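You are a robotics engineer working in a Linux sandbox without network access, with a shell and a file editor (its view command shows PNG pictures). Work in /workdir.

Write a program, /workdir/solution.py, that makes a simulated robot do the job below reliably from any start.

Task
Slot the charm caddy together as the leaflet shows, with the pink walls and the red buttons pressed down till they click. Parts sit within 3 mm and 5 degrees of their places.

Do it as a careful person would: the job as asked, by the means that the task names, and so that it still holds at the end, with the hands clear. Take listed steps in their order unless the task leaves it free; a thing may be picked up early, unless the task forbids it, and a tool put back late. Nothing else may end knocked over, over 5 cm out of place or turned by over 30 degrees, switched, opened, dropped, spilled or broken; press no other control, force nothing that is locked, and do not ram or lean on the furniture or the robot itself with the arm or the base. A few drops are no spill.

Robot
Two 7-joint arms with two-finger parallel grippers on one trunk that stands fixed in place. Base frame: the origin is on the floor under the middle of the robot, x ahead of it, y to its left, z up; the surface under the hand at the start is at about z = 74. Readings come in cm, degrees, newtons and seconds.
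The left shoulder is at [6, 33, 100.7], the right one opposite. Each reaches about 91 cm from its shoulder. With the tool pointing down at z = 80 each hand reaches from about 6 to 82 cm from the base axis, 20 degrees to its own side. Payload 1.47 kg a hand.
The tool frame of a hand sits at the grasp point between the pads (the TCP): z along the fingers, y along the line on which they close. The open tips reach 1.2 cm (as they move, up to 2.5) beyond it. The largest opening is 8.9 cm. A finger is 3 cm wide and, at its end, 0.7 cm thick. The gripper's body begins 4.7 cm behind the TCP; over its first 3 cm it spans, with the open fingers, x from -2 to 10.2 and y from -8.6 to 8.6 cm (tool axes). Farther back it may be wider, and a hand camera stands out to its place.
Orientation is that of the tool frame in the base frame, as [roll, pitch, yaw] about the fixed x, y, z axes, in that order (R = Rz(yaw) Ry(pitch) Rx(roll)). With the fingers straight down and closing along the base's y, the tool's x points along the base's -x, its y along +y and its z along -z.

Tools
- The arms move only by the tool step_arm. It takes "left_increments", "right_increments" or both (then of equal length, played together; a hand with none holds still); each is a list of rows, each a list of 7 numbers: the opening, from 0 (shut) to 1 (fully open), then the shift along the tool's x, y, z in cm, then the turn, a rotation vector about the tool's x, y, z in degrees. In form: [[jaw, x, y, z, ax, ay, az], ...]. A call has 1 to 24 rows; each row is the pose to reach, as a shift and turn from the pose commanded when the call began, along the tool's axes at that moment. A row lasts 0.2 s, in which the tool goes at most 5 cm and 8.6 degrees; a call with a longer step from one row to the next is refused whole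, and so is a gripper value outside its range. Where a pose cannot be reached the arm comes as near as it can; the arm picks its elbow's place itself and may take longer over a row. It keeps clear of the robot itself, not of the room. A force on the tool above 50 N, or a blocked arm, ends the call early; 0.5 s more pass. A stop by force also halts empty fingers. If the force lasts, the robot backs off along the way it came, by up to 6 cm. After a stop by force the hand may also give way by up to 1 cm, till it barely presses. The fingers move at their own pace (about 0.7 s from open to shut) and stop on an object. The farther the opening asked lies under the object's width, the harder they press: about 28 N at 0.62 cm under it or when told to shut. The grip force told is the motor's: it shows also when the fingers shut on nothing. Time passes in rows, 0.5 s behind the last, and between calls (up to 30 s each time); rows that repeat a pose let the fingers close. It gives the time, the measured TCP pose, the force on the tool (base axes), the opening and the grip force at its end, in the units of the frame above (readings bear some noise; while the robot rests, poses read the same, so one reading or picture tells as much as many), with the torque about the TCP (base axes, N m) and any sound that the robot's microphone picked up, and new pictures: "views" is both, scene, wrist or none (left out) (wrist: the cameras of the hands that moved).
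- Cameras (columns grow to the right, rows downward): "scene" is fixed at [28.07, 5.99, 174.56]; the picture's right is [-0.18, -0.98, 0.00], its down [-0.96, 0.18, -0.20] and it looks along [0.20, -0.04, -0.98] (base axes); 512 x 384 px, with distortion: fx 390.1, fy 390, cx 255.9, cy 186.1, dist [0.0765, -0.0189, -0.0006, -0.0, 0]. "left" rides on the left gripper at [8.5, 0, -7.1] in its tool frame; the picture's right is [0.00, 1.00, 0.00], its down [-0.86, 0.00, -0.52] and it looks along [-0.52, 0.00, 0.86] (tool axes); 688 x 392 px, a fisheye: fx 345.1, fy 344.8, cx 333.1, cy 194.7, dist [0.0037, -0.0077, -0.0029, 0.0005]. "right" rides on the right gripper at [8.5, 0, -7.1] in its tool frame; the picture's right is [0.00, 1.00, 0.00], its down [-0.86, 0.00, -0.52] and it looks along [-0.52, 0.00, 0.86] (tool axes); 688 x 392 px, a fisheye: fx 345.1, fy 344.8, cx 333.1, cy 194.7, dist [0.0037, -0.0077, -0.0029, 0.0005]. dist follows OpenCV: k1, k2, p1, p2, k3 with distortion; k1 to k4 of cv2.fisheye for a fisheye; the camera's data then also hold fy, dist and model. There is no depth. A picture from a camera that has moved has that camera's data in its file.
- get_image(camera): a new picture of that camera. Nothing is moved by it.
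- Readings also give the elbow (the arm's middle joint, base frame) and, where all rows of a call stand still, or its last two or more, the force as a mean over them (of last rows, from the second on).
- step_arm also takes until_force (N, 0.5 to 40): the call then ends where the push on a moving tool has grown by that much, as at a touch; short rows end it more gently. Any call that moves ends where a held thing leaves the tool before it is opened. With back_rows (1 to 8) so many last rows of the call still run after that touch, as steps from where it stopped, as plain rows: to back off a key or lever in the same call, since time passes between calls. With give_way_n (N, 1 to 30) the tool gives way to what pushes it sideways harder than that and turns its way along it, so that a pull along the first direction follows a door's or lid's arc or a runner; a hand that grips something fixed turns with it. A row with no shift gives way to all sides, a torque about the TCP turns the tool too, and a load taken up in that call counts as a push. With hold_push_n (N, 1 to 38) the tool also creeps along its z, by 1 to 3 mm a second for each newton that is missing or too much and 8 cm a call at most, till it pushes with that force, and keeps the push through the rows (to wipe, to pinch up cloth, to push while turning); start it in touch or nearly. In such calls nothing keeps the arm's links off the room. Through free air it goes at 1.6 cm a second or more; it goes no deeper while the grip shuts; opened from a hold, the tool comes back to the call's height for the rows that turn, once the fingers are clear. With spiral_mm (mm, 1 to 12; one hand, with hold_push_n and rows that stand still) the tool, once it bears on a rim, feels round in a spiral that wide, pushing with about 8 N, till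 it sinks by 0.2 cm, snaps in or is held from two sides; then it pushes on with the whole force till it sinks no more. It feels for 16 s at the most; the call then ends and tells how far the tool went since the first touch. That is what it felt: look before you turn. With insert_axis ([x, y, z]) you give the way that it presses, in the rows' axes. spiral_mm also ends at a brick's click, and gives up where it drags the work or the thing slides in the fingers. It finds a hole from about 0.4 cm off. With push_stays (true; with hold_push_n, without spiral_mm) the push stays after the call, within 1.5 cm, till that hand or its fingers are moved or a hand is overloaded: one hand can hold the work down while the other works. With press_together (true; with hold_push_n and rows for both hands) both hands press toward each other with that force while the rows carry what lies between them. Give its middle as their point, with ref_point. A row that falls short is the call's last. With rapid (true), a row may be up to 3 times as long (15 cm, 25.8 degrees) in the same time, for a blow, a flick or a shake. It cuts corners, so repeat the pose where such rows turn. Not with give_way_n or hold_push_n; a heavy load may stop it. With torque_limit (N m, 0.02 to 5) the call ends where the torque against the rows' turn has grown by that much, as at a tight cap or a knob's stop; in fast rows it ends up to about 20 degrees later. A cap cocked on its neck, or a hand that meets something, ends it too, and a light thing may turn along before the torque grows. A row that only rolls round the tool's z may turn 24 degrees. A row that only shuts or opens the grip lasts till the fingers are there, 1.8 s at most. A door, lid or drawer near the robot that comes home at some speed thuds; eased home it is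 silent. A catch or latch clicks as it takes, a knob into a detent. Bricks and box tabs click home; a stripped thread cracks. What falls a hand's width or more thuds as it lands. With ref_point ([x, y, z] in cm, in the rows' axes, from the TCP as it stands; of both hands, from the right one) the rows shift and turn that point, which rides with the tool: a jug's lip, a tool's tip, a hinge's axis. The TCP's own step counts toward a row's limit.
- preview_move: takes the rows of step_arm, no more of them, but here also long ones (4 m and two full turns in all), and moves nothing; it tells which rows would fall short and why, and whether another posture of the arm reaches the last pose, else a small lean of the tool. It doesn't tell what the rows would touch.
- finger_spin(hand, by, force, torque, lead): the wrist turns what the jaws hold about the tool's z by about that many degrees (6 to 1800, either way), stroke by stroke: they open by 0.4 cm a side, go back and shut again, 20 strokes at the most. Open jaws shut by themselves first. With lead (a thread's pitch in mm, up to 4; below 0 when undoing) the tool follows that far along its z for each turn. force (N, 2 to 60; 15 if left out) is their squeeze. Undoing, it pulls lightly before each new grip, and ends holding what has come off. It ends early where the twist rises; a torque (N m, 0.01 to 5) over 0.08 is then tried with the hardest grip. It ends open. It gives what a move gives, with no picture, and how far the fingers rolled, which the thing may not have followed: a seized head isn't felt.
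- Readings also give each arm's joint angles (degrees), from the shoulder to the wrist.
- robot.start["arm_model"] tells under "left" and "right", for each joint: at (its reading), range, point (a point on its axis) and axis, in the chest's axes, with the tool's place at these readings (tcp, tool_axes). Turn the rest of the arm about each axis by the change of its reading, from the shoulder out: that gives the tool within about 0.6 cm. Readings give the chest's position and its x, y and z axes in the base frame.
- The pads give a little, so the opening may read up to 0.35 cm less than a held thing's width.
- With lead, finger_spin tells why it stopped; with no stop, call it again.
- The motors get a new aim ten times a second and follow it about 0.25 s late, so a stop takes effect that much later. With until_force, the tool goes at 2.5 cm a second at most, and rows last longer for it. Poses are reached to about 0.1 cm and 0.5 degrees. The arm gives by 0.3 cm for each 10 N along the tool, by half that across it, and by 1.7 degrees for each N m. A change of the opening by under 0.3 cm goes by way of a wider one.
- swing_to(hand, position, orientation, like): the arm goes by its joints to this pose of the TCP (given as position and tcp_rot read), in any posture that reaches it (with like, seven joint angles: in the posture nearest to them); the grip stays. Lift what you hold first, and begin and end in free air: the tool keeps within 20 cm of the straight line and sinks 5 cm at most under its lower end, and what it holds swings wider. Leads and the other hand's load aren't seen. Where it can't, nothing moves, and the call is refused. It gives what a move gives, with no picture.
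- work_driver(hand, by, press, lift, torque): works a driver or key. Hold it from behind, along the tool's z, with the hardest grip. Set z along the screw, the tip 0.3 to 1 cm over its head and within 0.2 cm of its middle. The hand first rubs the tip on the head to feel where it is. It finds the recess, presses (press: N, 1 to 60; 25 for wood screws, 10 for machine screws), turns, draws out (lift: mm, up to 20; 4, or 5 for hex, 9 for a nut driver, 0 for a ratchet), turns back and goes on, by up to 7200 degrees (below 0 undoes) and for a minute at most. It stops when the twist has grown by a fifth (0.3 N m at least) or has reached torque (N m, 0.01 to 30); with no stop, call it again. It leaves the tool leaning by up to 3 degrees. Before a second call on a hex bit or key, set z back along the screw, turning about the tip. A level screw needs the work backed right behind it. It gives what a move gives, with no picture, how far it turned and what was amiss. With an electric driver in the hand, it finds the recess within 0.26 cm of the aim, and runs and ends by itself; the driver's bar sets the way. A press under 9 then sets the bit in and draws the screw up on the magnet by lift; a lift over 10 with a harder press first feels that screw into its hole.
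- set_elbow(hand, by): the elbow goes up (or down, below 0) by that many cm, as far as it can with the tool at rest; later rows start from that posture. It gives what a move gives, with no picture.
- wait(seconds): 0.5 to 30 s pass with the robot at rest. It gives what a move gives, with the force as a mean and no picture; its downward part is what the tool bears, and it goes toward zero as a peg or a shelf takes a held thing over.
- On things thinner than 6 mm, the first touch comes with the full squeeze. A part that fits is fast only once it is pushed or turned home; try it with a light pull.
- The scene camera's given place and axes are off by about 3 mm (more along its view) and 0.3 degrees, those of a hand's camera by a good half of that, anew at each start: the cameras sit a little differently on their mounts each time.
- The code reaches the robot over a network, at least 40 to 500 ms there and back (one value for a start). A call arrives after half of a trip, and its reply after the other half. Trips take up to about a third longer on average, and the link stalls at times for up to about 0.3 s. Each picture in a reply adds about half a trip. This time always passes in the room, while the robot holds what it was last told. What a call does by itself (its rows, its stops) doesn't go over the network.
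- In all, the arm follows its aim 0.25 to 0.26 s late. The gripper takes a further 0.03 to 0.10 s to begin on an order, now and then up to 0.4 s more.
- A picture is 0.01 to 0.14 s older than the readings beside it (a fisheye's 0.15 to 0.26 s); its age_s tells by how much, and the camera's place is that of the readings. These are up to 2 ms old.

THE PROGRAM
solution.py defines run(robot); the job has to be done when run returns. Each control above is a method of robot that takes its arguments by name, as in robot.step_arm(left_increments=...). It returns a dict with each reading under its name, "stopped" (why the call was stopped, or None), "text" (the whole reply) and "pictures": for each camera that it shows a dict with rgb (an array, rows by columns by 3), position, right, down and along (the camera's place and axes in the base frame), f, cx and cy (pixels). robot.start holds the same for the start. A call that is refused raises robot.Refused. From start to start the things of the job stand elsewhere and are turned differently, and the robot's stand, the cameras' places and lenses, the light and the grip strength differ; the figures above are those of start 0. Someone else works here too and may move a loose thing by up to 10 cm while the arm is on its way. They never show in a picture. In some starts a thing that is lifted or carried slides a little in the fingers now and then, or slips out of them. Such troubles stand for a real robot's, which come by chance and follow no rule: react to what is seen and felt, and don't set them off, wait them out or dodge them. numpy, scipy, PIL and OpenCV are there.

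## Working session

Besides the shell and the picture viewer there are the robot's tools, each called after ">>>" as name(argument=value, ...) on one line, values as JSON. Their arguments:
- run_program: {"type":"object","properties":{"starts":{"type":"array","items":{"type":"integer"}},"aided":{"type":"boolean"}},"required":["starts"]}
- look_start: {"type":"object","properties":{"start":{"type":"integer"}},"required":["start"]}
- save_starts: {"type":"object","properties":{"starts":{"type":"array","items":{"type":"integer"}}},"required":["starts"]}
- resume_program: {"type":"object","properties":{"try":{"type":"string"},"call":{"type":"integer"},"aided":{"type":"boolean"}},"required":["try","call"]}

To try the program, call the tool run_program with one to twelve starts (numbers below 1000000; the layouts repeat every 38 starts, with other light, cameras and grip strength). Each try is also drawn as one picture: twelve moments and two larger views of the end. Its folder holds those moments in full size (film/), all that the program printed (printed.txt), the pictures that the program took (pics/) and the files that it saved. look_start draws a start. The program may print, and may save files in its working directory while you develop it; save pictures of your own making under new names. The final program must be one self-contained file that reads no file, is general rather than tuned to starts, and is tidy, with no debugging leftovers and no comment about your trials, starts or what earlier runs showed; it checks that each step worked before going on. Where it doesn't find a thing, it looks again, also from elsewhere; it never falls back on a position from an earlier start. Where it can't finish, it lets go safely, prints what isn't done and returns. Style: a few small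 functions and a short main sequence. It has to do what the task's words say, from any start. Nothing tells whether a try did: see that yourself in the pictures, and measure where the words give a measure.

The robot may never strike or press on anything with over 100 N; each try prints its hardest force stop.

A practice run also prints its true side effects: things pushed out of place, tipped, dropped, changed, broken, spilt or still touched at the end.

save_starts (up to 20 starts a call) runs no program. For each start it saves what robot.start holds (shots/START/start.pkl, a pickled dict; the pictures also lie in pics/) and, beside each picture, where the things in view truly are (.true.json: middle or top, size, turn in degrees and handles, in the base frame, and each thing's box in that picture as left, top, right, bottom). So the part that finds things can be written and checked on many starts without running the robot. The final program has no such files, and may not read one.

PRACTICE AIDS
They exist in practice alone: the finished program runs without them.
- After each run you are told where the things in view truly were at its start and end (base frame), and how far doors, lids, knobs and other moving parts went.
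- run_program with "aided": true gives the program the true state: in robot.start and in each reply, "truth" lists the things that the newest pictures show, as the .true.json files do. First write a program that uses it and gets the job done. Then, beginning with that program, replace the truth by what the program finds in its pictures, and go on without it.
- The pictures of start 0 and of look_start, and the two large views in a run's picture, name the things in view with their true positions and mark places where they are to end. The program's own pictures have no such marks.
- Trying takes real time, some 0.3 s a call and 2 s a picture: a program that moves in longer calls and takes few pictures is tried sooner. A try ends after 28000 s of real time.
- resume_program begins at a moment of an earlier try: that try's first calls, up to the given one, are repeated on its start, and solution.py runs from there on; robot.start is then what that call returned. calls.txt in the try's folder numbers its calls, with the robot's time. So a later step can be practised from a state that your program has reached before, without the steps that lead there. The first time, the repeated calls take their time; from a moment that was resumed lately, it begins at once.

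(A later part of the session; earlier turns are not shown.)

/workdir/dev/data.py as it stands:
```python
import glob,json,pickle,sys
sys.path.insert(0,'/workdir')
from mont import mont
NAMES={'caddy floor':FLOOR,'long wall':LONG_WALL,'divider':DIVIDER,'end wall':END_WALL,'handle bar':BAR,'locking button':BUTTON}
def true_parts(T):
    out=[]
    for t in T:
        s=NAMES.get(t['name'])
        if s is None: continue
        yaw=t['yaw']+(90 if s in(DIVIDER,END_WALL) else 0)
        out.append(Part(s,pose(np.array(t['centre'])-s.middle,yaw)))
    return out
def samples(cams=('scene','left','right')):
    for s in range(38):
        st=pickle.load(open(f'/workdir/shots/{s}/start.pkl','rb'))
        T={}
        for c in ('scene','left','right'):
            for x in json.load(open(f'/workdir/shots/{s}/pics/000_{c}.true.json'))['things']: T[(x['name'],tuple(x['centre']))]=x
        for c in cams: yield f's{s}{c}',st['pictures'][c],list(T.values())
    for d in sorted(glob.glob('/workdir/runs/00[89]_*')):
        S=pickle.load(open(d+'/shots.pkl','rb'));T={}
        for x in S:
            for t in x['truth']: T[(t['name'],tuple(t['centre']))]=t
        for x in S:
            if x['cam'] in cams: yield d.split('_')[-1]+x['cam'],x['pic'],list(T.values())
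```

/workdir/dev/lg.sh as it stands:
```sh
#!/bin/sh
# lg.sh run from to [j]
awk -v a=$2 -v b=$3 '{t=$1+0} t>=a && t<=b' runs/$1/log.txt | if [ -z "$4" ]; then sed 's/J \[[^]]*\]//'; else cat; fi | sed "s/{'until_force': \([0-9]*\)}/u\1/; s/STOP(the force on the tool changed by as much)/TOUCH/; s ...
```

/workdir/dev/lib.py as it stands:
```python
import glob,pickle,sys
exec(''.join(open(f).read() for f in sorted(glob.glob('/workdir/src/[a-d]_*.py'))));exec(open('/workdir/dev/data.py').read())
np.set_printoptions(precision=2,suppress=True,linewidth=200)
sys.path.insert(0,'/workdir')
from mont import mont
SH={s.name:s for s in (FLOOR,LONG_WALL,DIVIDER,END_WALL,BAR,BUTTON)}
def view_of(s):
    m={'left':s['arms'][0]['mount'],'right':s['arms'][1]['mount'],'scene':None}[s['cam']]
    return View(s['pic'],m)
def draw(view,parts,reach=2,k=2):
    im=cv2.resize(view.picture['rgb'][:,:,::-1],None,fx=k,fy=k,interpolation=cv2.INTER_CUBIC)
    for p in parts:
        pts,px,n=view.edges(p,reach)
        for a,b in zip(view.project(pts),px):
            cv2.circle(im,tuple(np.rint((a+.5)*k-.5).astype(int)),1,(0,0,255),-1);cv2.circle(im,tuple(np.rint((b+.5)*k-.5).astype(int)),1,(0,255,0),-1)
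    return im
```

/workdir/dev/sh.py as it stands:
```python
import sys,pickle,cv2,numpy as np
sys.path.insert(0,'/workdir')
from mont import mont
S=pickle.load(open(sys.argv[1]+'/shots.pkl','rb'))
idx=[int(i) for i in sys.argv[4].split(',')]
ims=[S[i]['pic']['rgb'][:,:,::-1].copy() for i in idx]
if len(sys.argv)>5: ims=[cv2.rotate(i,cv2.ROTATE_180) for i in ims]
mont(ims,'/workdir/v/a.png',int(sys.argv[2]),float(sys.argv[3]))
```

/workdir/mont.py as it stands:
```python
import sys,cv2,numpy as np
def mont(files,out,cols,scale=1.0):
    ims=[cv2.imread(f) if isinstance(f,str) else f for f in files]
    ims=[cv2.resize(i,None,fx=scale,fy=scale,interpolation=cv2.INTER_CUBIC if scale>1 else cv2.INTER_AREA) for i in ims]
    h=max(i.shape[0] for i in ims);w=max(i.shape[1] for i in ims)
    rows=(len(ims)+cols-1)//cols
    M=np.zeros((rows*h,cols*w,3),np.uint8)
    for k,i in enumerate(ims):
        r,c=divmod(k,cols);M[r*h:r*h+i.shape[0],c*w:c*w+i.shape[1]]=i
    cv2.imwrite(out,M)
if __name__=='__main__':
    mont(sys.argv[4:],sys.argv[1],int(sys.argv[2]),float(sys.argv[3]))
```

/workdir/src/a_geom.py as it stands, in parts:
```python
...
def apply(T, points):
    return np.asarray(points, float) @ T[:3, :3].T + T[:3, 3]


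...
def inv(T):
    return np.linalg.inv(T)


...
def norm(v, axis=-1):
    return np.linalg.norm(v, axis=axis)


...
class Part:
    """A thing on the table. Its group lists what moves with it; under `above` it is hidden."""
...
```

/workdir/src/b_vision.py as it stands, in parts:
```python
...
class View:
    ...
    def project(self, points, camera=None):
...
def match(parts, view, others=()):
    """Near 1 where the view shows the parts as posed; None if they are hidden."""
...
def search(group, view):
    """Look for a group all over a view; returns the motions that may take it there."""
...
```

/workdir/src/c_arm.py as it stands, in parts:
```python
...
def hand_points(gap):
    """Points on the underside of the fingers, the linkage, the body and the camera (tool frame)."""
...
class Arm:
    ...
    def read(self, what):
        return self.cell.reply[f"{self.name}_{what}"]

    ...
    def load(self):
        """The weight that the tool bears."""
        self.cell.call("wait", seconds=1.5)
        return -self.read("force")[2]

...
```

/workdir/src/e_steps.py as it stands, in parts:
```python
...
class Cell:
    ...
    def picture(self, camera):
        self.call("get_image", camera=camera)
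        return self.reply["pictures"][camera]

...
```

```bash
cd /workdir && dev/lg.sh 012_start10 495 650 | cut -c1-170 | head -80; echo; dev/lg.sh 012_start9 316 345 | cut -c1-170
```

```text
 496.5 . l 2 [67.03 -7.65 88.4 ] y140 e0.00/0.0 F [0.2, -0.1, 0.5] g4.37 
 498.9 . l 7 [67.07 -7.61 94.42] y140 e0.06/0.0 F [-0.2, -0.6, 0.7] g4.37 
 498.9 > install button
 498.9 choose right lean -10 at [57.2 0.27 76.82] y-60.0 goal [ 72.81 -12.44 89.22] y-40.3
 498.9 > take_aim right button 
 510.1 . l 24 [ 32.02 41.96 103.03] y-168 e0.05/0.1 F [0.2, -0.9, 0.4] g4.37 
 511.8 . l 3 [ 31.97 42. 102.94] y-168 e0.07/0.0 F [0.9, 0.2, -0.9] g4.37 
 517.7 . r 24 [ 52.25 -11.07 93.47] y-148 e0.12/0.4 F [-0.3, -0.2, -0.5] g3.98 
 522.0 . r 16 [52.93 -2.09 91.22] y-60 e0.20/0.3 F [-0.4, -0.6, 0.1] g3.98 
 522.0 pic 49 right 
 522.0 sighting match 0.87 [57.08 0.61 74. ] y-0.0 ERR[button [-0.12 0.01 0. ] 0.0 tilt0]
 524.8 . r 5 [57.13 0.44 91.23] y-60 e0.10/0.3 F [0.4, -0.4, -0.8] g3.98 
 530.4 . r 7 [57.12 0.43 80.88] y-60 e0.08/0.3 F [-0.3, 0.0, -0.6] g3.98 u4 
 530.4 pic 50 right 
 530.4 sighting match 0.83 [57.11 0.64 74. ] y-0.0 ERR[button [-0.09 0.04 0. ] 0.0 tilt0]
 532.8 . r 3 [57.19 0.48 80.3 ] y-60 e0.02/0.5 F [0.0, 0.4, -1.1] g3.98 u4 
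 532.8 < take_aim TrueERR[button [-0.09 0.02 0. ] 0.0 tilt0]
 535.5 . r 8 [57.35 0.61 77.44] y-60 e0.65/0.8 F [-0.4, 0.2, 2.4] g3.98 u4 TOUCH 
 535.5 grip False
 535.5 choose right lean -10 at [57.26 0.56 76.82] y-20.0 goal [ 72.83 -12.42 89.22] y-30.3
 535.5 > take_aim right button 
 543.5 . r 12 [57.44 0.62 91.17] y-60 e0.19/0.4 F [0.2, 0.9, 0.7] g3.98 
 546.3 . r 9 [55.54 -4.17 91.15] y-20 e0.06/0.2 F [-0.2, -0.1, -0.4] g3.98 
 546.3 pic 51 right 
 546.3 sighting match 0.87 [57.05 0.58 74. ] y-0.0 ERR[button [-0.15 -0.02 0. ] 0.0 tilt0]
 549.5 . r 5 [57.17 0.5 91.37] y-20 e0.07/0.1 F [-0.1, -0.6, -0.4] g3.98 
 555.1 . r 7 [57.18 0.54 80.78] y-20 e0.05/0.1 F [1.3, -0.4, -0.8] g3.98 u4 
 555.1 pic 52 right 
 555.1 sighting match 0.84 [57.08 0.64 74. ] y-0.0 ERR[button [-0.12 0.04 0. ] 0.0 tilt0]
 557.5 . r 3 [57.31 0.59 80.32] y-20 e0.07/0.1 F [0.2, -0.2, 0.5] g3.98 u4 
 557.5 < take_aim TrueERR[button [-0.11 0.03 0. ] 0.0 tilt0]
 560.1 . r 8 [57.24 0.7 77.49] y-20 e0.68/0.1 F [-1.0, -0.2, 2.1] g3.98 u4 TOUCH 
 560.1 grip False
 560.1 choose right lean 10 at [56.97 0.73 76.82] y-40.0 goal [ 72.79 -12.46 89.22] y129.7
 560.1 > take_aim right button 
 569.6 . r 12 [57.26 0.63 91.24] y-20 e0.11/0.3 F [0.2, 0.0, 0.2] g3.98 
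 572.3 . r 8 [53.75 -3.05 91.31] y-40 e0.05/0.3 F [0.2, 0.4, -0.3] g3.98 
 572.3 pic 53 right 
 572.3 sighting match 0.88 [57.03 0.62 74. ] y-0.0 ERR[button [-0.17 0.02 0. ] 0.0 tilt0]
 575.0 . r 4 [56.91 0.71 91.29] y-40 e0.04/0.4 F [-0.4, -0.3, -0.4] g3.98 
 580.6 . r 7 [56.89 0.72 80.82] y-40 e0.02/0.1 F [0.2, -0.7, -0.3] g3.98 u4 
 580.6 pic 54 right 
 580.6 sighting match 0.86 [57.08 0.63 74. ] y-0.0 ERR[button [-0.12 0.03 0. ] 0.0 tilt0]
 583.0 . r 3 [57.01 0.74 80.29] y-40 e0.06/0.1 F [-0.4, 0.0, 0.1] g3.98 u4 
 583.0 < take_aim TrueERR[button [-0.12 0.02 0. ] 0.0 tilt0]
 584.5 . r 8 [57.02 0.72 80.04] y-40 e3.22/0.1 F [0.4, 0.3, 0.9] g3.98 u4 TOUCH 
 584.5 grip False
 584.5 choose right lean 27 at [56.98 1.21 76.95] y100.0 goal [ 72.18 -12.04 89.35] y149.7
 584.5 > take_aim right button 
 594.0 . r 10 [56.99 0.81 91.32] y-40 e0.09/0.1 F [-0.4, 0.5, -0.9] g3.98 
 599.8 . r 24 [53.25 0.39 91.43] y155 e0.08/0.3 F [-0.3, 0.0, -0.9] g3.98 
 602.8 . r 10 [52.01 0.35 91.53] y100 e0.05/0.2 F [-0.3, -0.1, 0.9] g3.98 
 602.8 pic 55 right 
 602.8 sighting match 0.86 [57.06 0.61 74. ] y-0.0 ERR[button [-0.14 0.01 0. ] 0.0 tilt0]
 605.5 . r 4 [56.92 1.19 91.4 ] y100 e0.12/0.2 F [0.2, 0.0, 0.3] g3.98 
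 611.0 . r 7 [57.04 1.13 81.05] y100 e0.14/0.2 F [0.1, 0.1, 0.2] g3.98 u4 
 611.0 pic 56 right 
 611.0 sighting match 0.91 [57.06 0.56 74. ] y-0.0 ERR[button [-0.14 -0.04 0. ] 0.0 tilt0]
 613.5 . r 3 [57. 1.21 80.51] y100 e0.08/0.4 F [-0.2, 0.0, 0.2] g3.98 u4 
 613.5 < take_aim TrueERR[button [-0.14 -0.02 0. ] 0.0 tilt0]
 616.4 . r 8 [56.93 1.12 76.93] y100 e0.06/0.3 F [-0.3, 0.0, 0.7] g3.98 u4 
 618.0 . r 2 [56.92 1.13 76.94] y100 e0.02/0.0 F [0.3, 0.0, 0.2] g2.09 
 618.0 grip True
 620.2 . r 6 [56.96 1.19 79.93] y100 e0.07/0.1 F [0.6, 0.1, -0.2] g2.09 held ERR[button [ 0.06 0.04 -0.01] 0.0 tilt0]
 620.2 > insert right 
 623.3 . r 10 [56.96 1.19 91.52] y100 e0.03/0.6 F [-0.9, -0.6, -0.3] g2.09 held ERR[button [ 0.05 0.03 -0.02] 0.0 tilt0]
 626.1 . r 9 [ 72.17 -11.96 95.23] y150 e0.13/0.2 F [-0.3, -0.1, -0.1] g2.09 held ERR[button [ 0.02 0.05 -0.01] 0.0 tilt0]
 627.7 . r 3 [ 72.23 -12.07 95.12] y150 e0.04/0.2 F [-0.5, -0.7, -0.5] g2.09 u4 held ERR[button [-0.01 0.07 -0.02] 0.0 tilt0]
 627.7 lookout [72.69 12.66 98. ] y-90.0 facing 0.65 apart 22
 633.4 . l 23 [72.69 12.66 97.91] y-90 e0.09/0.2 F [-0.8, -0.1, -0.6] g8.87 held ERR[button [-0.01 0.09 0. ] 0.0 tilt0]
 633.4 pic 57 left held ERR[button [-0.01 0.09 0. ] 0.0 tilt0]
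 633.4 sighting match 0.91 [67.18 -7.72 74. ] y-39.9 ERR[floor [ 0. -0.03 0. ] 0.1 tilt0] ERR[long wall [ 0.07 -0. -0.05] 0.1 tilt0]
 633.4 pic 58 right held ERR[button [-0.01 0.09 0. ] 0.0 tilt0]
 633.4 measure_grip same held ERR[button [-0.01 0.09 0. ] 0.0 tilt0] ERR[floor [-0.04 -0.06 0. ] -0.3 tilt0]
 638.5 . r 4 [ 72.11 -12.08 91.5 ] y150 e0.04/0.3 F [0.0, 0.5, -0.5] g2.09 u4 held ERR[button [0.03 0.03 0.06] 0.0 tilt0]
 638.5 lookout [72.62 12.62 98. ] y-90.0 facing 0.65 apart 22
 638.5 pic 59 left held ERR[button [ 0.03 0.03 -0.04] 0.0 tilt0]
 638.5 sighting match 0.91 [67.17 -7.74 74. ] y-39.8 ERR[floor [ 0.01 -0.05 0. ] 0.2 tilt0] ERR[long wall [ 0.07 0.02 -0.05] 0.2 tilt0]
 638.5 pic 60 right held ERR[button [ 0.03 0.03 -0.04] 0.0 tilt0]
 638.5 measure_grip same held ERR[button [ 0.03 0.03 -0.04] 0.0 tilt0] ERR[floor [-0.06 -0.09 0. ] -0.4 tilt0]

 316.8 . r 2 [54.02 10.9 85.03] y-151 e0.00/0.0 F [0.2, -0.4, -0.5] g2.59 
 318.7 . r 7 [54.09 10.9 91.05] y-151 e0.07/0.0 F [0.3, -0.5, 0.2] g2.59 
 318.7 > install handle bar
 318.7 choose left lean -10 at [63.94 19.38 76.81] y-179.9 goal [57.43 4.7 88.21] y119.3
 318.7 > take_aim left handle bar 
 323.9 . r 22 [ 31.97 -42.04 103.06] y148 e0.08/0.3 F [-0.1, 0.6, 0.1] g2.59 
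 328.8 . l 22 [63.95 24.4 85.99] y-180 e0.03/0.1 F [-0.2, 0.6, 0.1] g4.39 
 328.8 pic 41 left 
 328.8 sighting match 0.92 [64.45 19.29 74. ] y0.2 ERR[handle bar [-0.05 -0.01 0. ] 0.2 tilt0]
 330.7 . l 5 [63.95 24.39 89.43] y-180 e0.03/0.0 F [0.4, -1.1, 0.3] g4.39 
 332.5 . l 6 [64.26 19.34 89.61] y-180 e0.06/0.2 F [-0.2, 0.0, 0.7] g4.39 
 337.0 . l 6 [64.27 19.24 80.78] y-180 e0.06/0.2 F [-1.1, -0.1, -0.8] g4.39 u4 
 337.0 pic 42 left 
 337.0 sighting match 0.96 [64.55 19.24 74. ] y-0.1 ERR[handle bar [ 0.05 -0.06 0. ] -0.1 tilt0]
 338.4 . l 3 [64.35 19.21 80.34] y-180 e0.06/0.5 F [0.1, 0.2, 0.4] g4.39 u4 
 338.4 < take_aim TrueERR[handle bar [-0.02 -0.06 0. ] -0.0 tilt0]
 340.6 . l 8 [64.27 19.31 77.41] y-180 e0.61/0.1 F [-0.3, 0.6, 0.7] g4.39 u4 TOUCH 
 340.6 grip False
 340.6 choose left lean 27 at [63.89 19.24 76.94] y180.0 goal [57.22 5.07 88.34] y119.3
 340.6 > take_aim left handle bar 
 343.5 . l 11 [64.21 19.3 89.66] y-180 e0.07/0.1 F [0.1, 0.4, -0.7] g4.39 
```

```bash
cd /workdir && ls runs/012_start10 runs/012_start10/film; grep -n -i "stop" runs/012_start10/calls.txt | tail -20 | cut -c1-250; grep -E "^ *(530.4|532.8|535.5|560.1|583.0|584.5|616.4) .* r [0-9]" runs/012_start10/log.txt | cut -c1-220; python3 dev/sh.py runs/012_start10 2 1 50,52,54,56
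```

```text
runs/012_start10:
calls.txt
film
film.png
log.txt
pics
printed.txt
shots.pkl
solution.py

runs/012_start10/film:
00_0s.png
01_23s.png
02_68s.png
03_98s.png
04_129s.png
05_167s.png
06_224s.png
07_287s.png
08_365s.png
09_459s.png
10_606s.png
11_727s.png
 530.4     . r 7 [57.12  0.43 80.88] y-60 e0.08/0.3 F [-0.3, 0.0, -0.6] g3.98 J [ 13  43  31  88 -36  60 -63] {'until_force': 4}   
 532.8     . r 3 [57.19  0.48 80.3 ] y-60 e0.02/0.5 F [0.0, 0.4, -1.1] g3.98 J [ 13  43  31  88 -36  59 -63] {'until_force': 4}   
 535.5   . r 8 [57.35  0.61 77.44] y-60 e0.65/0.8 F [-0.4, 0.2, 2.4] g3.98 J [ 14  46  29  88 -38  56 -61] {'until_force': 4} STOP(the force on the tool changed by as much)  
 560.1   . r 8 [57.24  0.7  77.49] y-20 e0.68/0.1 F [-1.0, -0.2, 2.1] g3.98 J [  7  44  34  96 -44  48 -97] {'until_force': 4} STOP(the force on the tool changed by as much)  
 583.0     . r 3 [57.01  0.74 80.29] y-40 e0.06/0.1 F [-0.4, 0.0, 0.1] g3.98 J [  2  47  38  86 -21  58 -98] {'until_force': 4}   
 584.5   . r 8 [57.02  0.72 80.04] y-40 e3.22/0.1 F [0.4, 0.3, 0.9] g3.98 J [  2  48  38  86 -21  58 -98] {'until_force': 4} STOP(the force on the tool changed by as much)  
 616.4   . r 8 [56.93  1.12 76.93] y100 e0.06/0.3 F [-0.3, 0.0, 0.7] g3.98 J [ 41  53   1  71 -25  72 133] {'until_force': 4}   
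```

View /workdir/v/a.png

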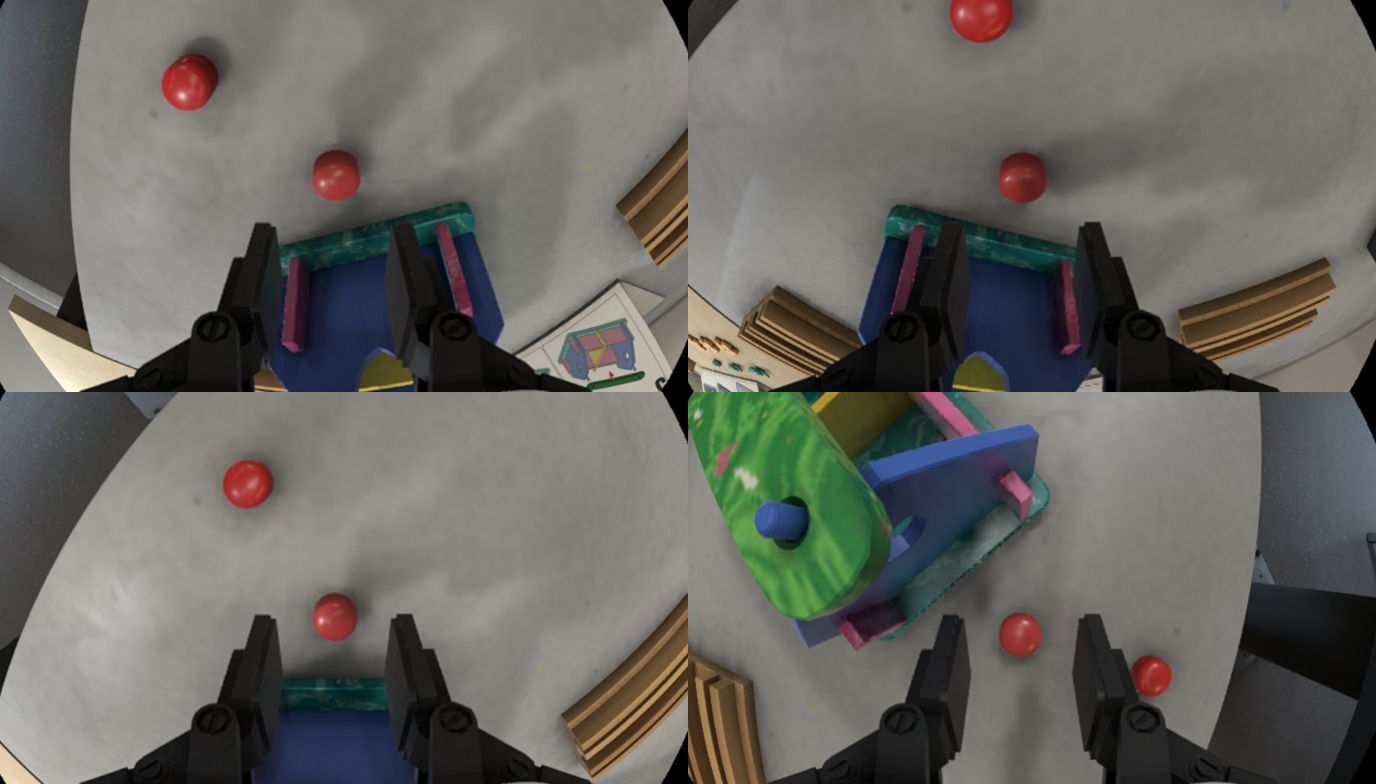

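```bash
cd /workdir && grep -h -A1 -E "> install (button|handle)" runs/012_start*/log.txt | grep choose | cut -c1-140; python3 dev/sh.py runs/012_start9 2 1 41,42,43,44; grep -E "^ *(338.4|340.6) .* l [0-9]" runs/012_start9/log.txt | cut -c1-220; dev/lg.sh 012_start9 343 366
```

```text
 338.4     . l 3 [64.35 19.21 80.34] y-180 e0.06/0.5 F [0.1, 0.2, 0.4] g4.39 J [ 21  44 -12  80  11  67   6] {'until_force': 4}   
 340.6   . l 8 [64.27 19.31 77.41] y-180 e0.61/0.1 F [-0.3, 0.6, 0.7] g4.39 J [ 21  46 -11  82  11  63   6] {'until_force': 4} STOP(the force on the tool changed by as much)  
 343.5 . l 11 [64.21 19.3 89.66] y-180 e0.07/0.1 F [0.1, 0.4, -0.7] g4.39 
 345.9 . l 9 [63.88 24.26 89.75] y-180 e0.06/0.4 F [-0.2, 0.7, 0.0] g4.39 
 345.9 pic 43 left 
 345.9 sighting match 0.75 [64.49 19.29 74. ] y0.4 ERR[handle bar [-0.01 -0.01 0. ] 0.4 tilt0]
 347.5 . l 4 [63.98 19.29 89.76] y-180 e0.09/0.3 F [-0.6, 0.7, 0.0] g4.39 
 352.0 . l 6 [63.86 19.28 80.96] y-180 e0.05/0.3 F [0.3, -0.9, 0.2] g4.39 u4 
 352.0 pic 44 left 
 352.0 sighting match 0.97 [64.5 19.28 74. ] y0.1 ERR[handle bar [-0. -0.02 0. ] 0.1 tilt0]
 353.5 . l 3 [63.87 19.3 80.46] y-180 e0.04/0.2 F [-0.7, -0.5, -1.1] g4.39 u4 
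 353.5 < take_aim TrueERR[handle bar [-0.01 -0.01 0. ] 0.2 tilt0]
 355.9 . l 8 [63.91 19.29 76.93] y-180 e0.01/0.2 F [0.7, 0.0, -1.3] g4.39 u4 
 357.1 . l 2 [63.91 19.29 76.94] y-180 e0.01/0.1 F [-0.2, 0.2, 0.2] g2.57 
 357.1 grip True
 358.8 . l 6 [63.9 19.25 79.91] y-180 e0.05/0.0 F [1.0, -0.2, -1.0] g2.57 held ERR[handle bar [-0.02 -0.05 -0.03] 0.0 tilt0]
 358.8 > insert left 
 361.4 . l 10 [63.94 19.27 91.55] y-180 e0.05/0.0 F [0.1, 0.0, -0.5] g2.57 held ERR[handle bar [ 0.02 -0.03 0.01] 0.0 tilt0]
 364.2 . l 11 [57.22 5.07 95.12] y120 e0.02/0.4 F [0.3, 0.1, -0.1] g2.57 held ERR[handle bar [ 0.03 -0.01 -0.02] -0.3 tilt0]
 365.3 . l 3 [57.24 5.08 95.1 ] y119 e0.05/0.0 F [-0.7, -0.5, 0.0] g2.57 u4 held ERR[handle bar [ 0.04 0.01 -0.04] 0.3 tilt0]
 365.3 lookout [34.02 -3.99 98. ] y20.0 facing 0.99 apart 24
```

View /workdir/v/a.png

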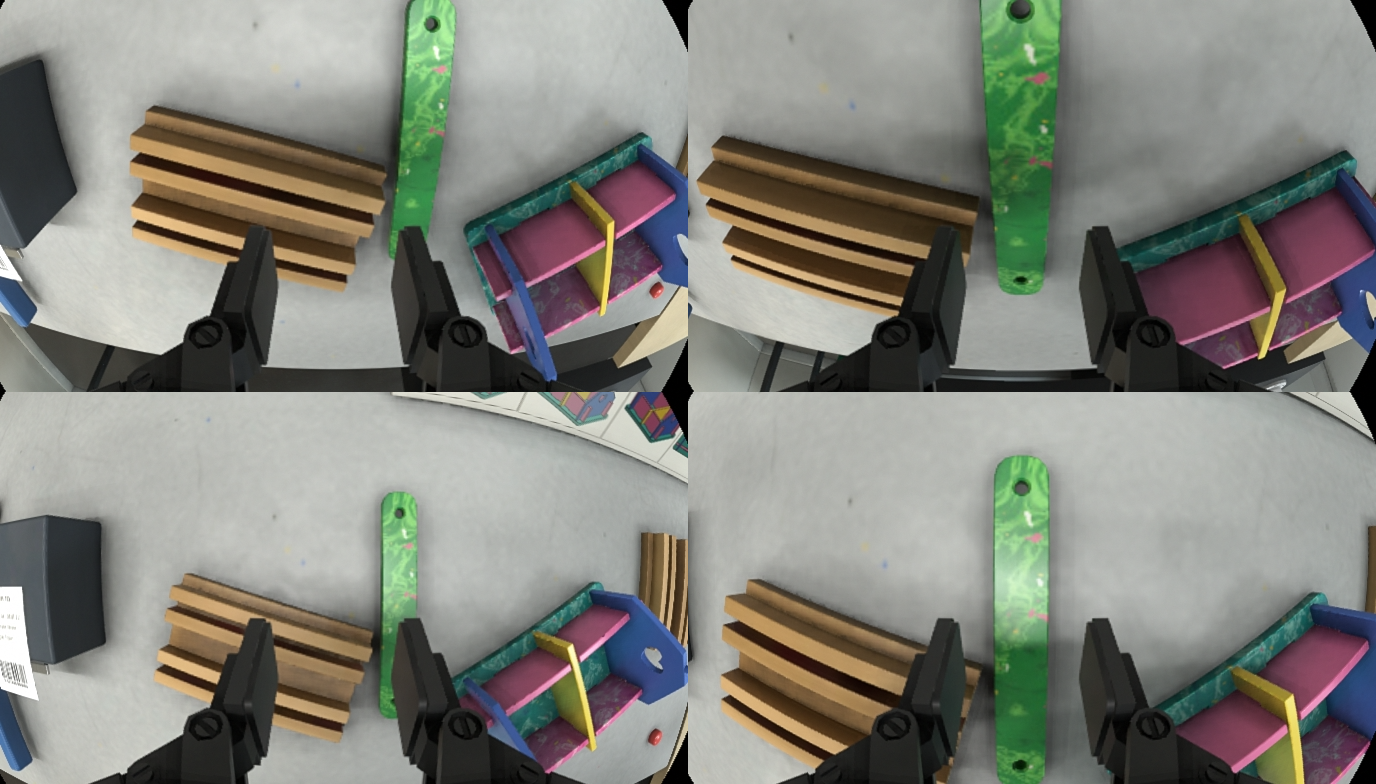

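```bash
cd /workdir && cat > dev/t_hand.py <<'E'
exec(open('/workdir/dev/lib.py').read())
ims=[]
for run,i in [a.split(':') for a in sys.argv[1:]]:
    S=pickle.load(open(f'runs/{run}/shots.pkl','rb')); s=S[int(i)]
    v=view_of(s); a=s['arms'][s['cam']=='left']
    k=2
    im=cv2.resize(v.picture['rgb'][:,:,::-1],None,fx=k,fy=k,interpolation=cv2.INTER_CUBIC)
    im=np.clip(255*(im/255.)**0.6,0,255).astype(np.uint8)
    for p in v.project(apply(a['T'],hand_points(round(a['gap'],1)))): cv2.circle(im,tuple(np.rint(p*k).astype(int)),2,(0,0,255),-1)
    for z in range(-20,-3,2):
        for x in range(-8,13,2):
            p=v.project(apply(a['T'],(x,0,z))); cv2.circle(im,tuple(np.rint(p*k).astype(int)),3 if x==0 or z==-10 else 1,(0,255,0),-1)
    print(run,i,'cam in tool',apply(inv(a['T']),v.camera[:3,3]))
    ims.append(im)
mont(ims,'v/a.png',1,1)
E
grep -E "pic .* held" runs/012_start3/log.txt | cut -c1-60 | head -40
```

```text
 101.3     pic 11 right  held ERR[long wall [-0.06 -0.01  0.
 101.3     pic 12 left  held ERR[long wall [-0.06 -0.01  0.0
 104.5     pic 13 right  held ERR[long wall [-0.06  0.01  0.
 104.5     pic 14 left  held ERR[long wall [-0.06  0.01  0.0
 144.0     pic 17 right  held ERR[long wall [0.01 0.01 0.03]
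 144.0     pic 18 left  held ERR[long wall [0.01 0.01 0.03] 
 147.5     pic 19 right  held ERR[long wall [0.   0.01 0.05]
 147.5     pic 20 left  held ERR[long wall [ 0.    0.01 -0.0
 197.0     pic 23 left  held ERR[divider [-0.07 -0.03  0.02]
 197.0     pic 24 right  held ERR[divider [-0.07 -0.03  0.02
 200.2     pic 25 left  held ERR[divider [-0.01 -0.01  0.02]
 200.2     pic 26 right  held ERR[divider [-0.01 -0.01  0.02
 242.4     pic 29 left  held ERR[end wall [-0.17 -0.05 -0.11
 242.4     pic 30 right  held ERR[end wall [-0.17 -0.05 -0.1
 246.0     pic 31 left  held ERR[end wall [-0.22 -0.02 -0.12
 246.0     pic 32 right  held ERR[end wall [-0.22 -0.02 -0.1
 288.1     pic 35 left  held ERR[end wall [-0.11  0.05 -0.1 
 288.1     pic 36 right  held ERR[end wall [-0.11  0.05 -0.1
 291.6     pic 37 left  held ERR[end wall [-0.21 -0.02 -0.13
 291.6     pic 38 right  held ERR[end wall [-0.21 -0.02 -0.1
 337.2     pic 41 right  held ERR[handle bar [ 0.09 -0.04 -0
 337.2     pic 42 left  held ERR[handle bar [ 0.09 -0.04 -0.
 340.6     pic 43 right  held ERR[handle bar [ 0.1   0.05 -0
 340.6     pic 44 left  held ERR[handle bar [ 0.1   0.05 -0.
 397.7     pic 47 left  held ERR[button [-0.1   0.04  0.02] 
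 397.7     pic 48 right  held ERR[button [-0.1   0.04  0.02]
 401.3     pic 49 left  held ERR[button [-0.05  0.02 -0.05] 
 401.3     pic 50 right  held ERR[button [-0.05  0.02 -0.05]
 456.2     pic 53 right  held ERR[button [-0.05  0.01 -0.08]
 456.2     pic 54 left  held ERR[button [-0.05  0.01 -0.08] 
 460.3     pic 55 right  held ERR[button [-0.03 -0.05 -0.09]
 460.3     pic 56 left  held ERR[button [-0.03 -0.05 -0.09] 
```

```bash
cd /workdir && python3 dev/t_hand.py 012_start3:13 012_start3:25
```

```text
012_start3 13 cam in tool [ 24.9   25.74 -18.89]
012_start3 25 cam in tool [  4.87 -35.7  -12.52]
```

View /workdir/v/a.png

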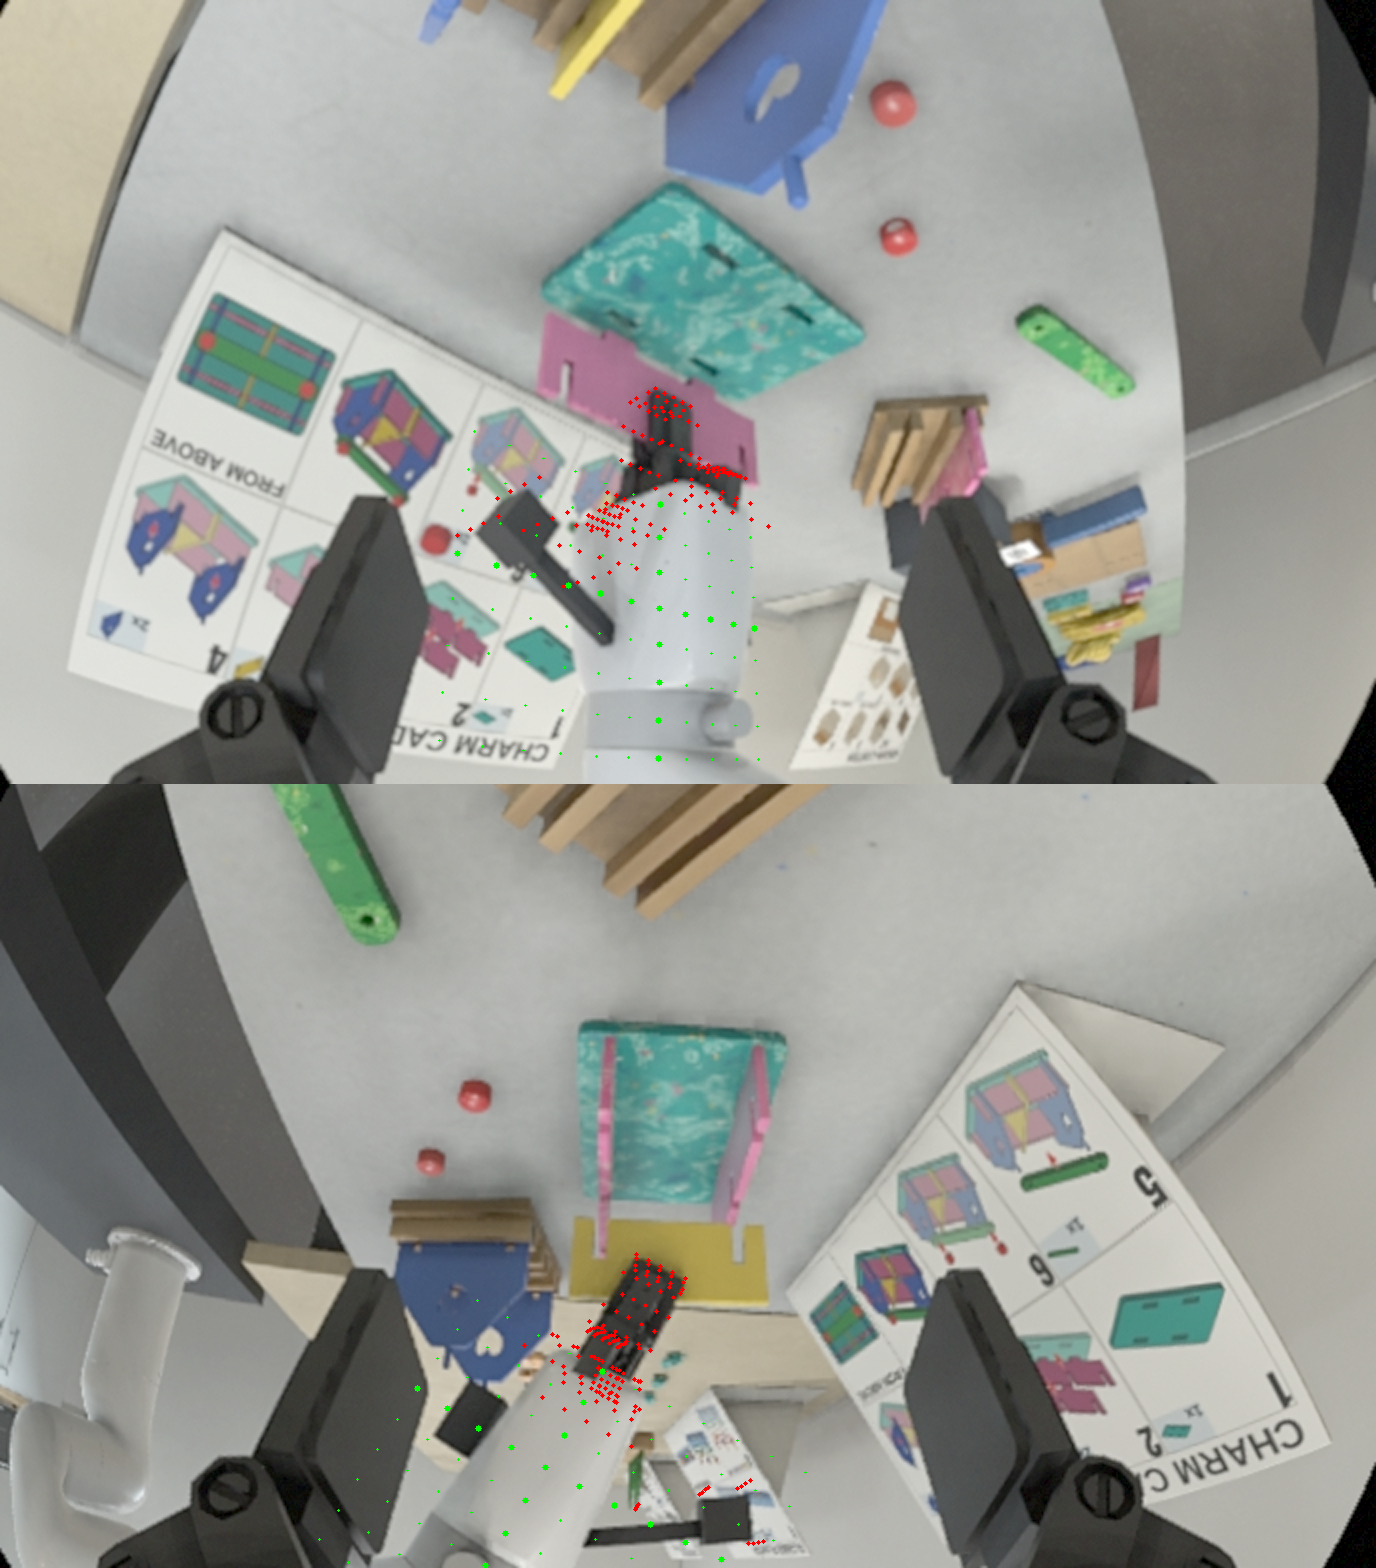

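```bash
cd /workdir && grep -E "^ *(152.7|156.6|168.1|171.6) +pic" runs/012_start0/log.txt | cut -c1-100; cat > dev/t_grip.py <<'E'
exec(open('/workdir/dev/lib.py').read())
ims=[]
for run,i in [a.split(':') for a in sys.argv[1:]]:
    S=pickle.load(open(f'runs/{run}/shots.pkl','rb')); s=S[int(i)]
    v=view_of(s); a=s['arms'][s['cam']=='left']
    held=Part(SH[s['parts'][a['held']][0]],a['T']@a['grip'])
    k=3
    im=draw(v,[held],3,k)
    c=np.rint(v.project(apply(held.T,held.shape.middle))*k).astype(int)
    im=cv2.copyMakeBorder(im,400,400,400,400,0)[c[1]+400-200:c[1]+400+200,c[0]+400-340:c[0]+400+340]
    ims.append(cv2.rotate(im,cv2.ROTATE_180))
mont(ims,'v/a.png',2,1)
E
```

```text
 152.7     pic 17 right  held ERR[long wall [-0.05 -0.05 -0.01] -0.0 tilt0]
 152.7     pic 18 left  held ERR[long wall [-0.07  0.05 -0.01] -0.0 tilt0]
 156.6     pic 19 right  held ERR[long wall [-0.09 -0.    0.01] 0.0 tilt1]
 156.6     pic 20 left  held ERR[long wall [-0.09 -0.    0.01] 0.0 tilt1]
 168.1     pic 21 right  held ERR[long wall [ 0.3  -0.05  0.85] -0.1 tilt5]
 168.1     pic 22 left  held ERR[long wall [ 0.3  -0.05  0.85] -0.1 tilt5]
 171.6     pic 23 right  held ERR[long wall [ 0.01 -0.03 -0.18] 0.4 tilt0]
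 171.6     pic 24 left  held ERR[long wall [ 0.01 -0.03 -0.18] 0.4 tilt0]
```

```bash
cd /workdir && python3 dev/t_grip.py 012_start0:17 012_start0:19 012_start0:21 012_start0:23
```

```text
(no output)
```

View /workdir/v/a.png

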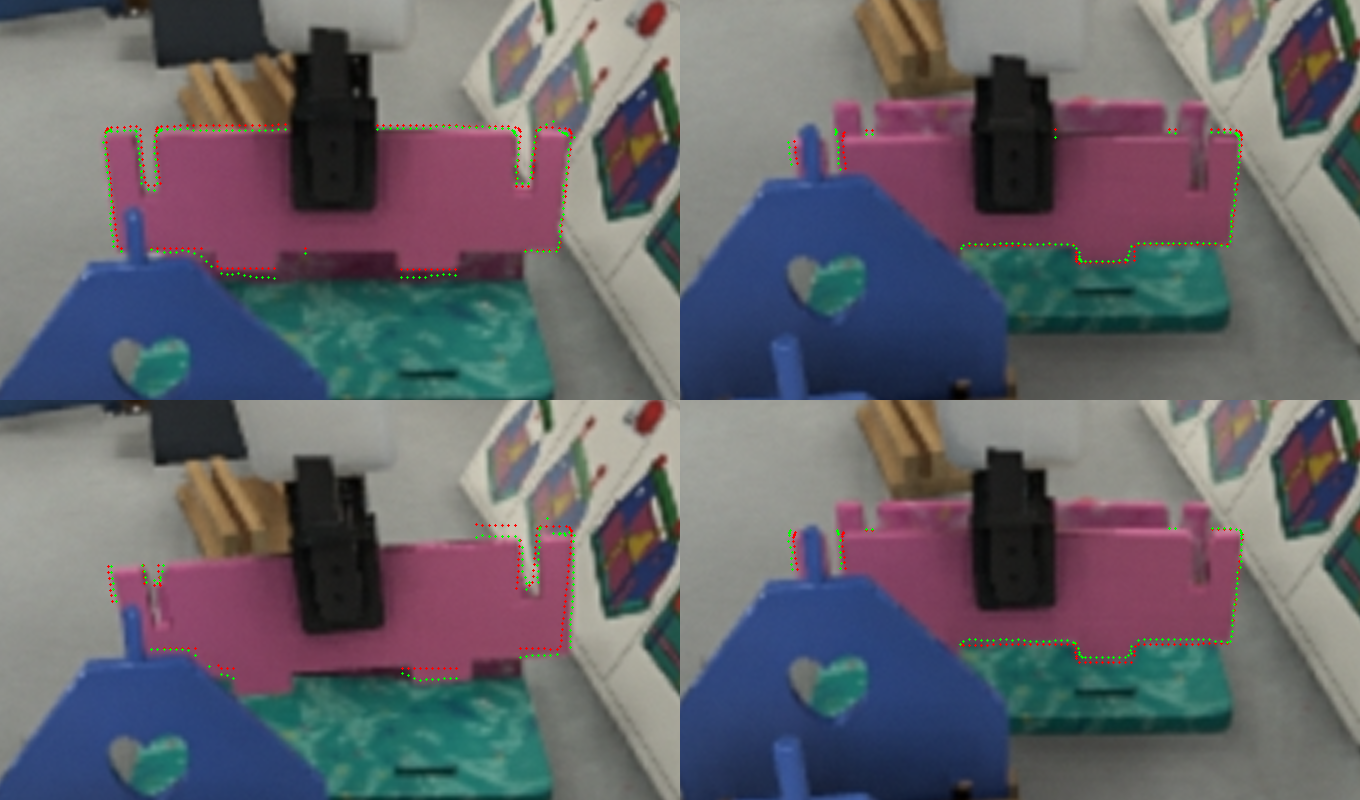

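```bash
cd /workdir && cat dev/data.py | head -40; cat > dev/t_moved.py <<'E'
import pickle,sys,glob,numpy as np
for run in sys.argv[1:]:
    S=pickle.load(open(run+'/shots.pkl','rb')); last={}
    seen={}
    for s in S:
        for t in s['truth'] or []:
            if t['name'] in('caddy floor','handle bar','locking button','slotted block'):
                L=seen.setdefault(t['name'],[]); c=np.array(t['centre'])
                if c[2]>76: continue
                if not any(np.linalg.norm(c-o)<1.5 for o,_ in L): L.append((c,s['clock']))
    print(run,{k:[(np.round(c[:2]).tolist(),int(t)) for c,t in v] for k,v in seen.items() if len(v)>(2 if k in('locking button','slotted block') else 1)})
E
python3 dev/t_moved.py runs/011* runs/012*
```

```text
import glob,json,pickle,sys
sys.path.insert(0,'/workdir')
from mont import mont
NAMES={'caddy floor':FLOOR,'long wall':LONG_WALL,'divider':DIVIDER,'end wall':END_WALL,'handle bar':BAR,'locking button':BUTTON}
def true_parts(T):
    out=[]
    for t in T:
        s=NAMES.get(t['name'])
        if s is None: continue
        yaw=t['yaw']+(90 if s in(DIVIDER,END_WALL) else 0)
        out.append(Part(s,pose(np.array(t['centre'])-s.middle,yaw)))
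    return out
def samples(cams=('scene','left','right')):
    for s in range(38):
        st=pickle.load(open(f'/workdir/shots/{s}/start.pkl','rb'))
        T={}
        for c in ('scene','left','right'):
            for x in json.load(open(f'/workdir/shots/{s}/pics/000_{c}.true.json'))['things']: T[(x['name'],tuple(x['centre']))]=x
        for c in cams: yield f's{s}{c}',st['pictures'][c],list(T.values())
    for d in sorted(glob.glob('/workdir/runs/00[89]_*')):
        S=pickle.load(open(d+'/shots.pkl','rb'));T={}
        for x in S:
            for t in x['truth']: T[(t['name'],tuple(t['centre']))]=t
        for x in S:
            if x['cam'] in cams: yield d.split('_')[-1]+x['cam'],x['pic'],list(T.values())
runs/011_start0 {}
runs/011_start1 {'caddy floor': [([69.0, 4.0], 6), ([62.0, 1.0], 66)]}
runs/011_start10 {'caddy floor': [([70.0, -6.0], 6), ([67.0, -8.0], 92)], 'slotted block': [([79.0, 16.0], 6), ([69.0, -27.0], 16), ([71.0, 15.0], 59)]}
runs/011_start2 {}
runs/011_start22 {'caddy floor': [([73.0, 9.0], 6), ([63.0, 9.0], 68), ([51.0, -16.0], 259), ([52.0, -13.0], 318)], 'locking button': [([57.0, 2.0], 6), ([58.0, -16.0], 6), ([56.0, -28.0], 259)], 'slotted block': [([70.0, -16.0], 12), ([79.0, 31.0], 33), ([72.0, 32.0], 46)]}
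runs/011_start3 {}
runs/012_start0 {}
runs/012_start10 {'caddy floor': [([70.0, -6.0], 7), ([66.0, -8.0], 94)], 'slotted block': [([79.0, 16.0], 7), ([69.0, -27.0], 17), ([71.0, 15.0], 60)]}
runs/012_start2 {}
runs/012_start22 {'caddy floor': [([73.0, 9.0], 6), ([63.0, 9.0], 72)], 'slotted block': [([70.0, -16.0], 14), ([79.0, 31.0], 38), ([72.0, 32.0], 51)]}
runs/012_start3 {}
runs/012_start9 {'caddy floor': [([60.0, 5.0], 16), ([57.0, 5.0], 60)]}
```

```bash
cd /workdir && cat > dev/t_slide.py <<'E'
import re,sys,numpy as np
for run in sys.argv[1:]:
    last=None;t0=None
    for l in open(run+'/log.txt'):
        if 'grip True' in l: t0=float(l.split()[0]); last=None
        if 'measure_grip SLID' in l: last=None
        m=re.search(r'held ERR\[([a-z ]+) \[([^\]]*)\] (\S+) tilt(\d+)',l)
        if m and re.match(r'\s*[\d.]+\s+\. ',l):
            d=np.array(m.group(2).split(),float)
            if last is not None and np.linalg.norm(d-last)>0.22: print(run[5:],m.group(1),'t+%.0f'%(float(l.split()[0])-t0),np.round(d-last,2),'tilt',m.group(4),re.sub(r'\s+',' ',l)[:48])
            last=d
        if 'DROPPED' in l: print(run[5:],'t+%.0f'%(float(l.split()[0])-t0),l.strip()[:60])
E
python3 dev/t_slide.py runs/012*
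```

```text
012_start0 divider t+5 [ 0.04 -0.05  0.51] tilt 3  256.7 . r 10 [ 53.55 -14.69 94.39] y177 e0.06/0
012_start2 long wall t+7 [0.08 0.02 0.29] tilt 0  141.4 . l 12 [60.14 0.56 88.9 ] y147 e0.22/0.3 
012_start2 t+5 358.6     DROPPED [49.87 28.94 91.32] stopped in row 10 (lef
012_start2 handle bar t+8 [ 0.04 -0.09  0.36] tilt 1  382.6 . l 12 [62.95 3.76 94.65] y147 e0.15/0.4 
012_start22 end wall t+8 [0.12 0.06 0.28] tilt 2  356.9 . r 15 [58.23 14.22 98.47] y-139 e0.25/0.
```

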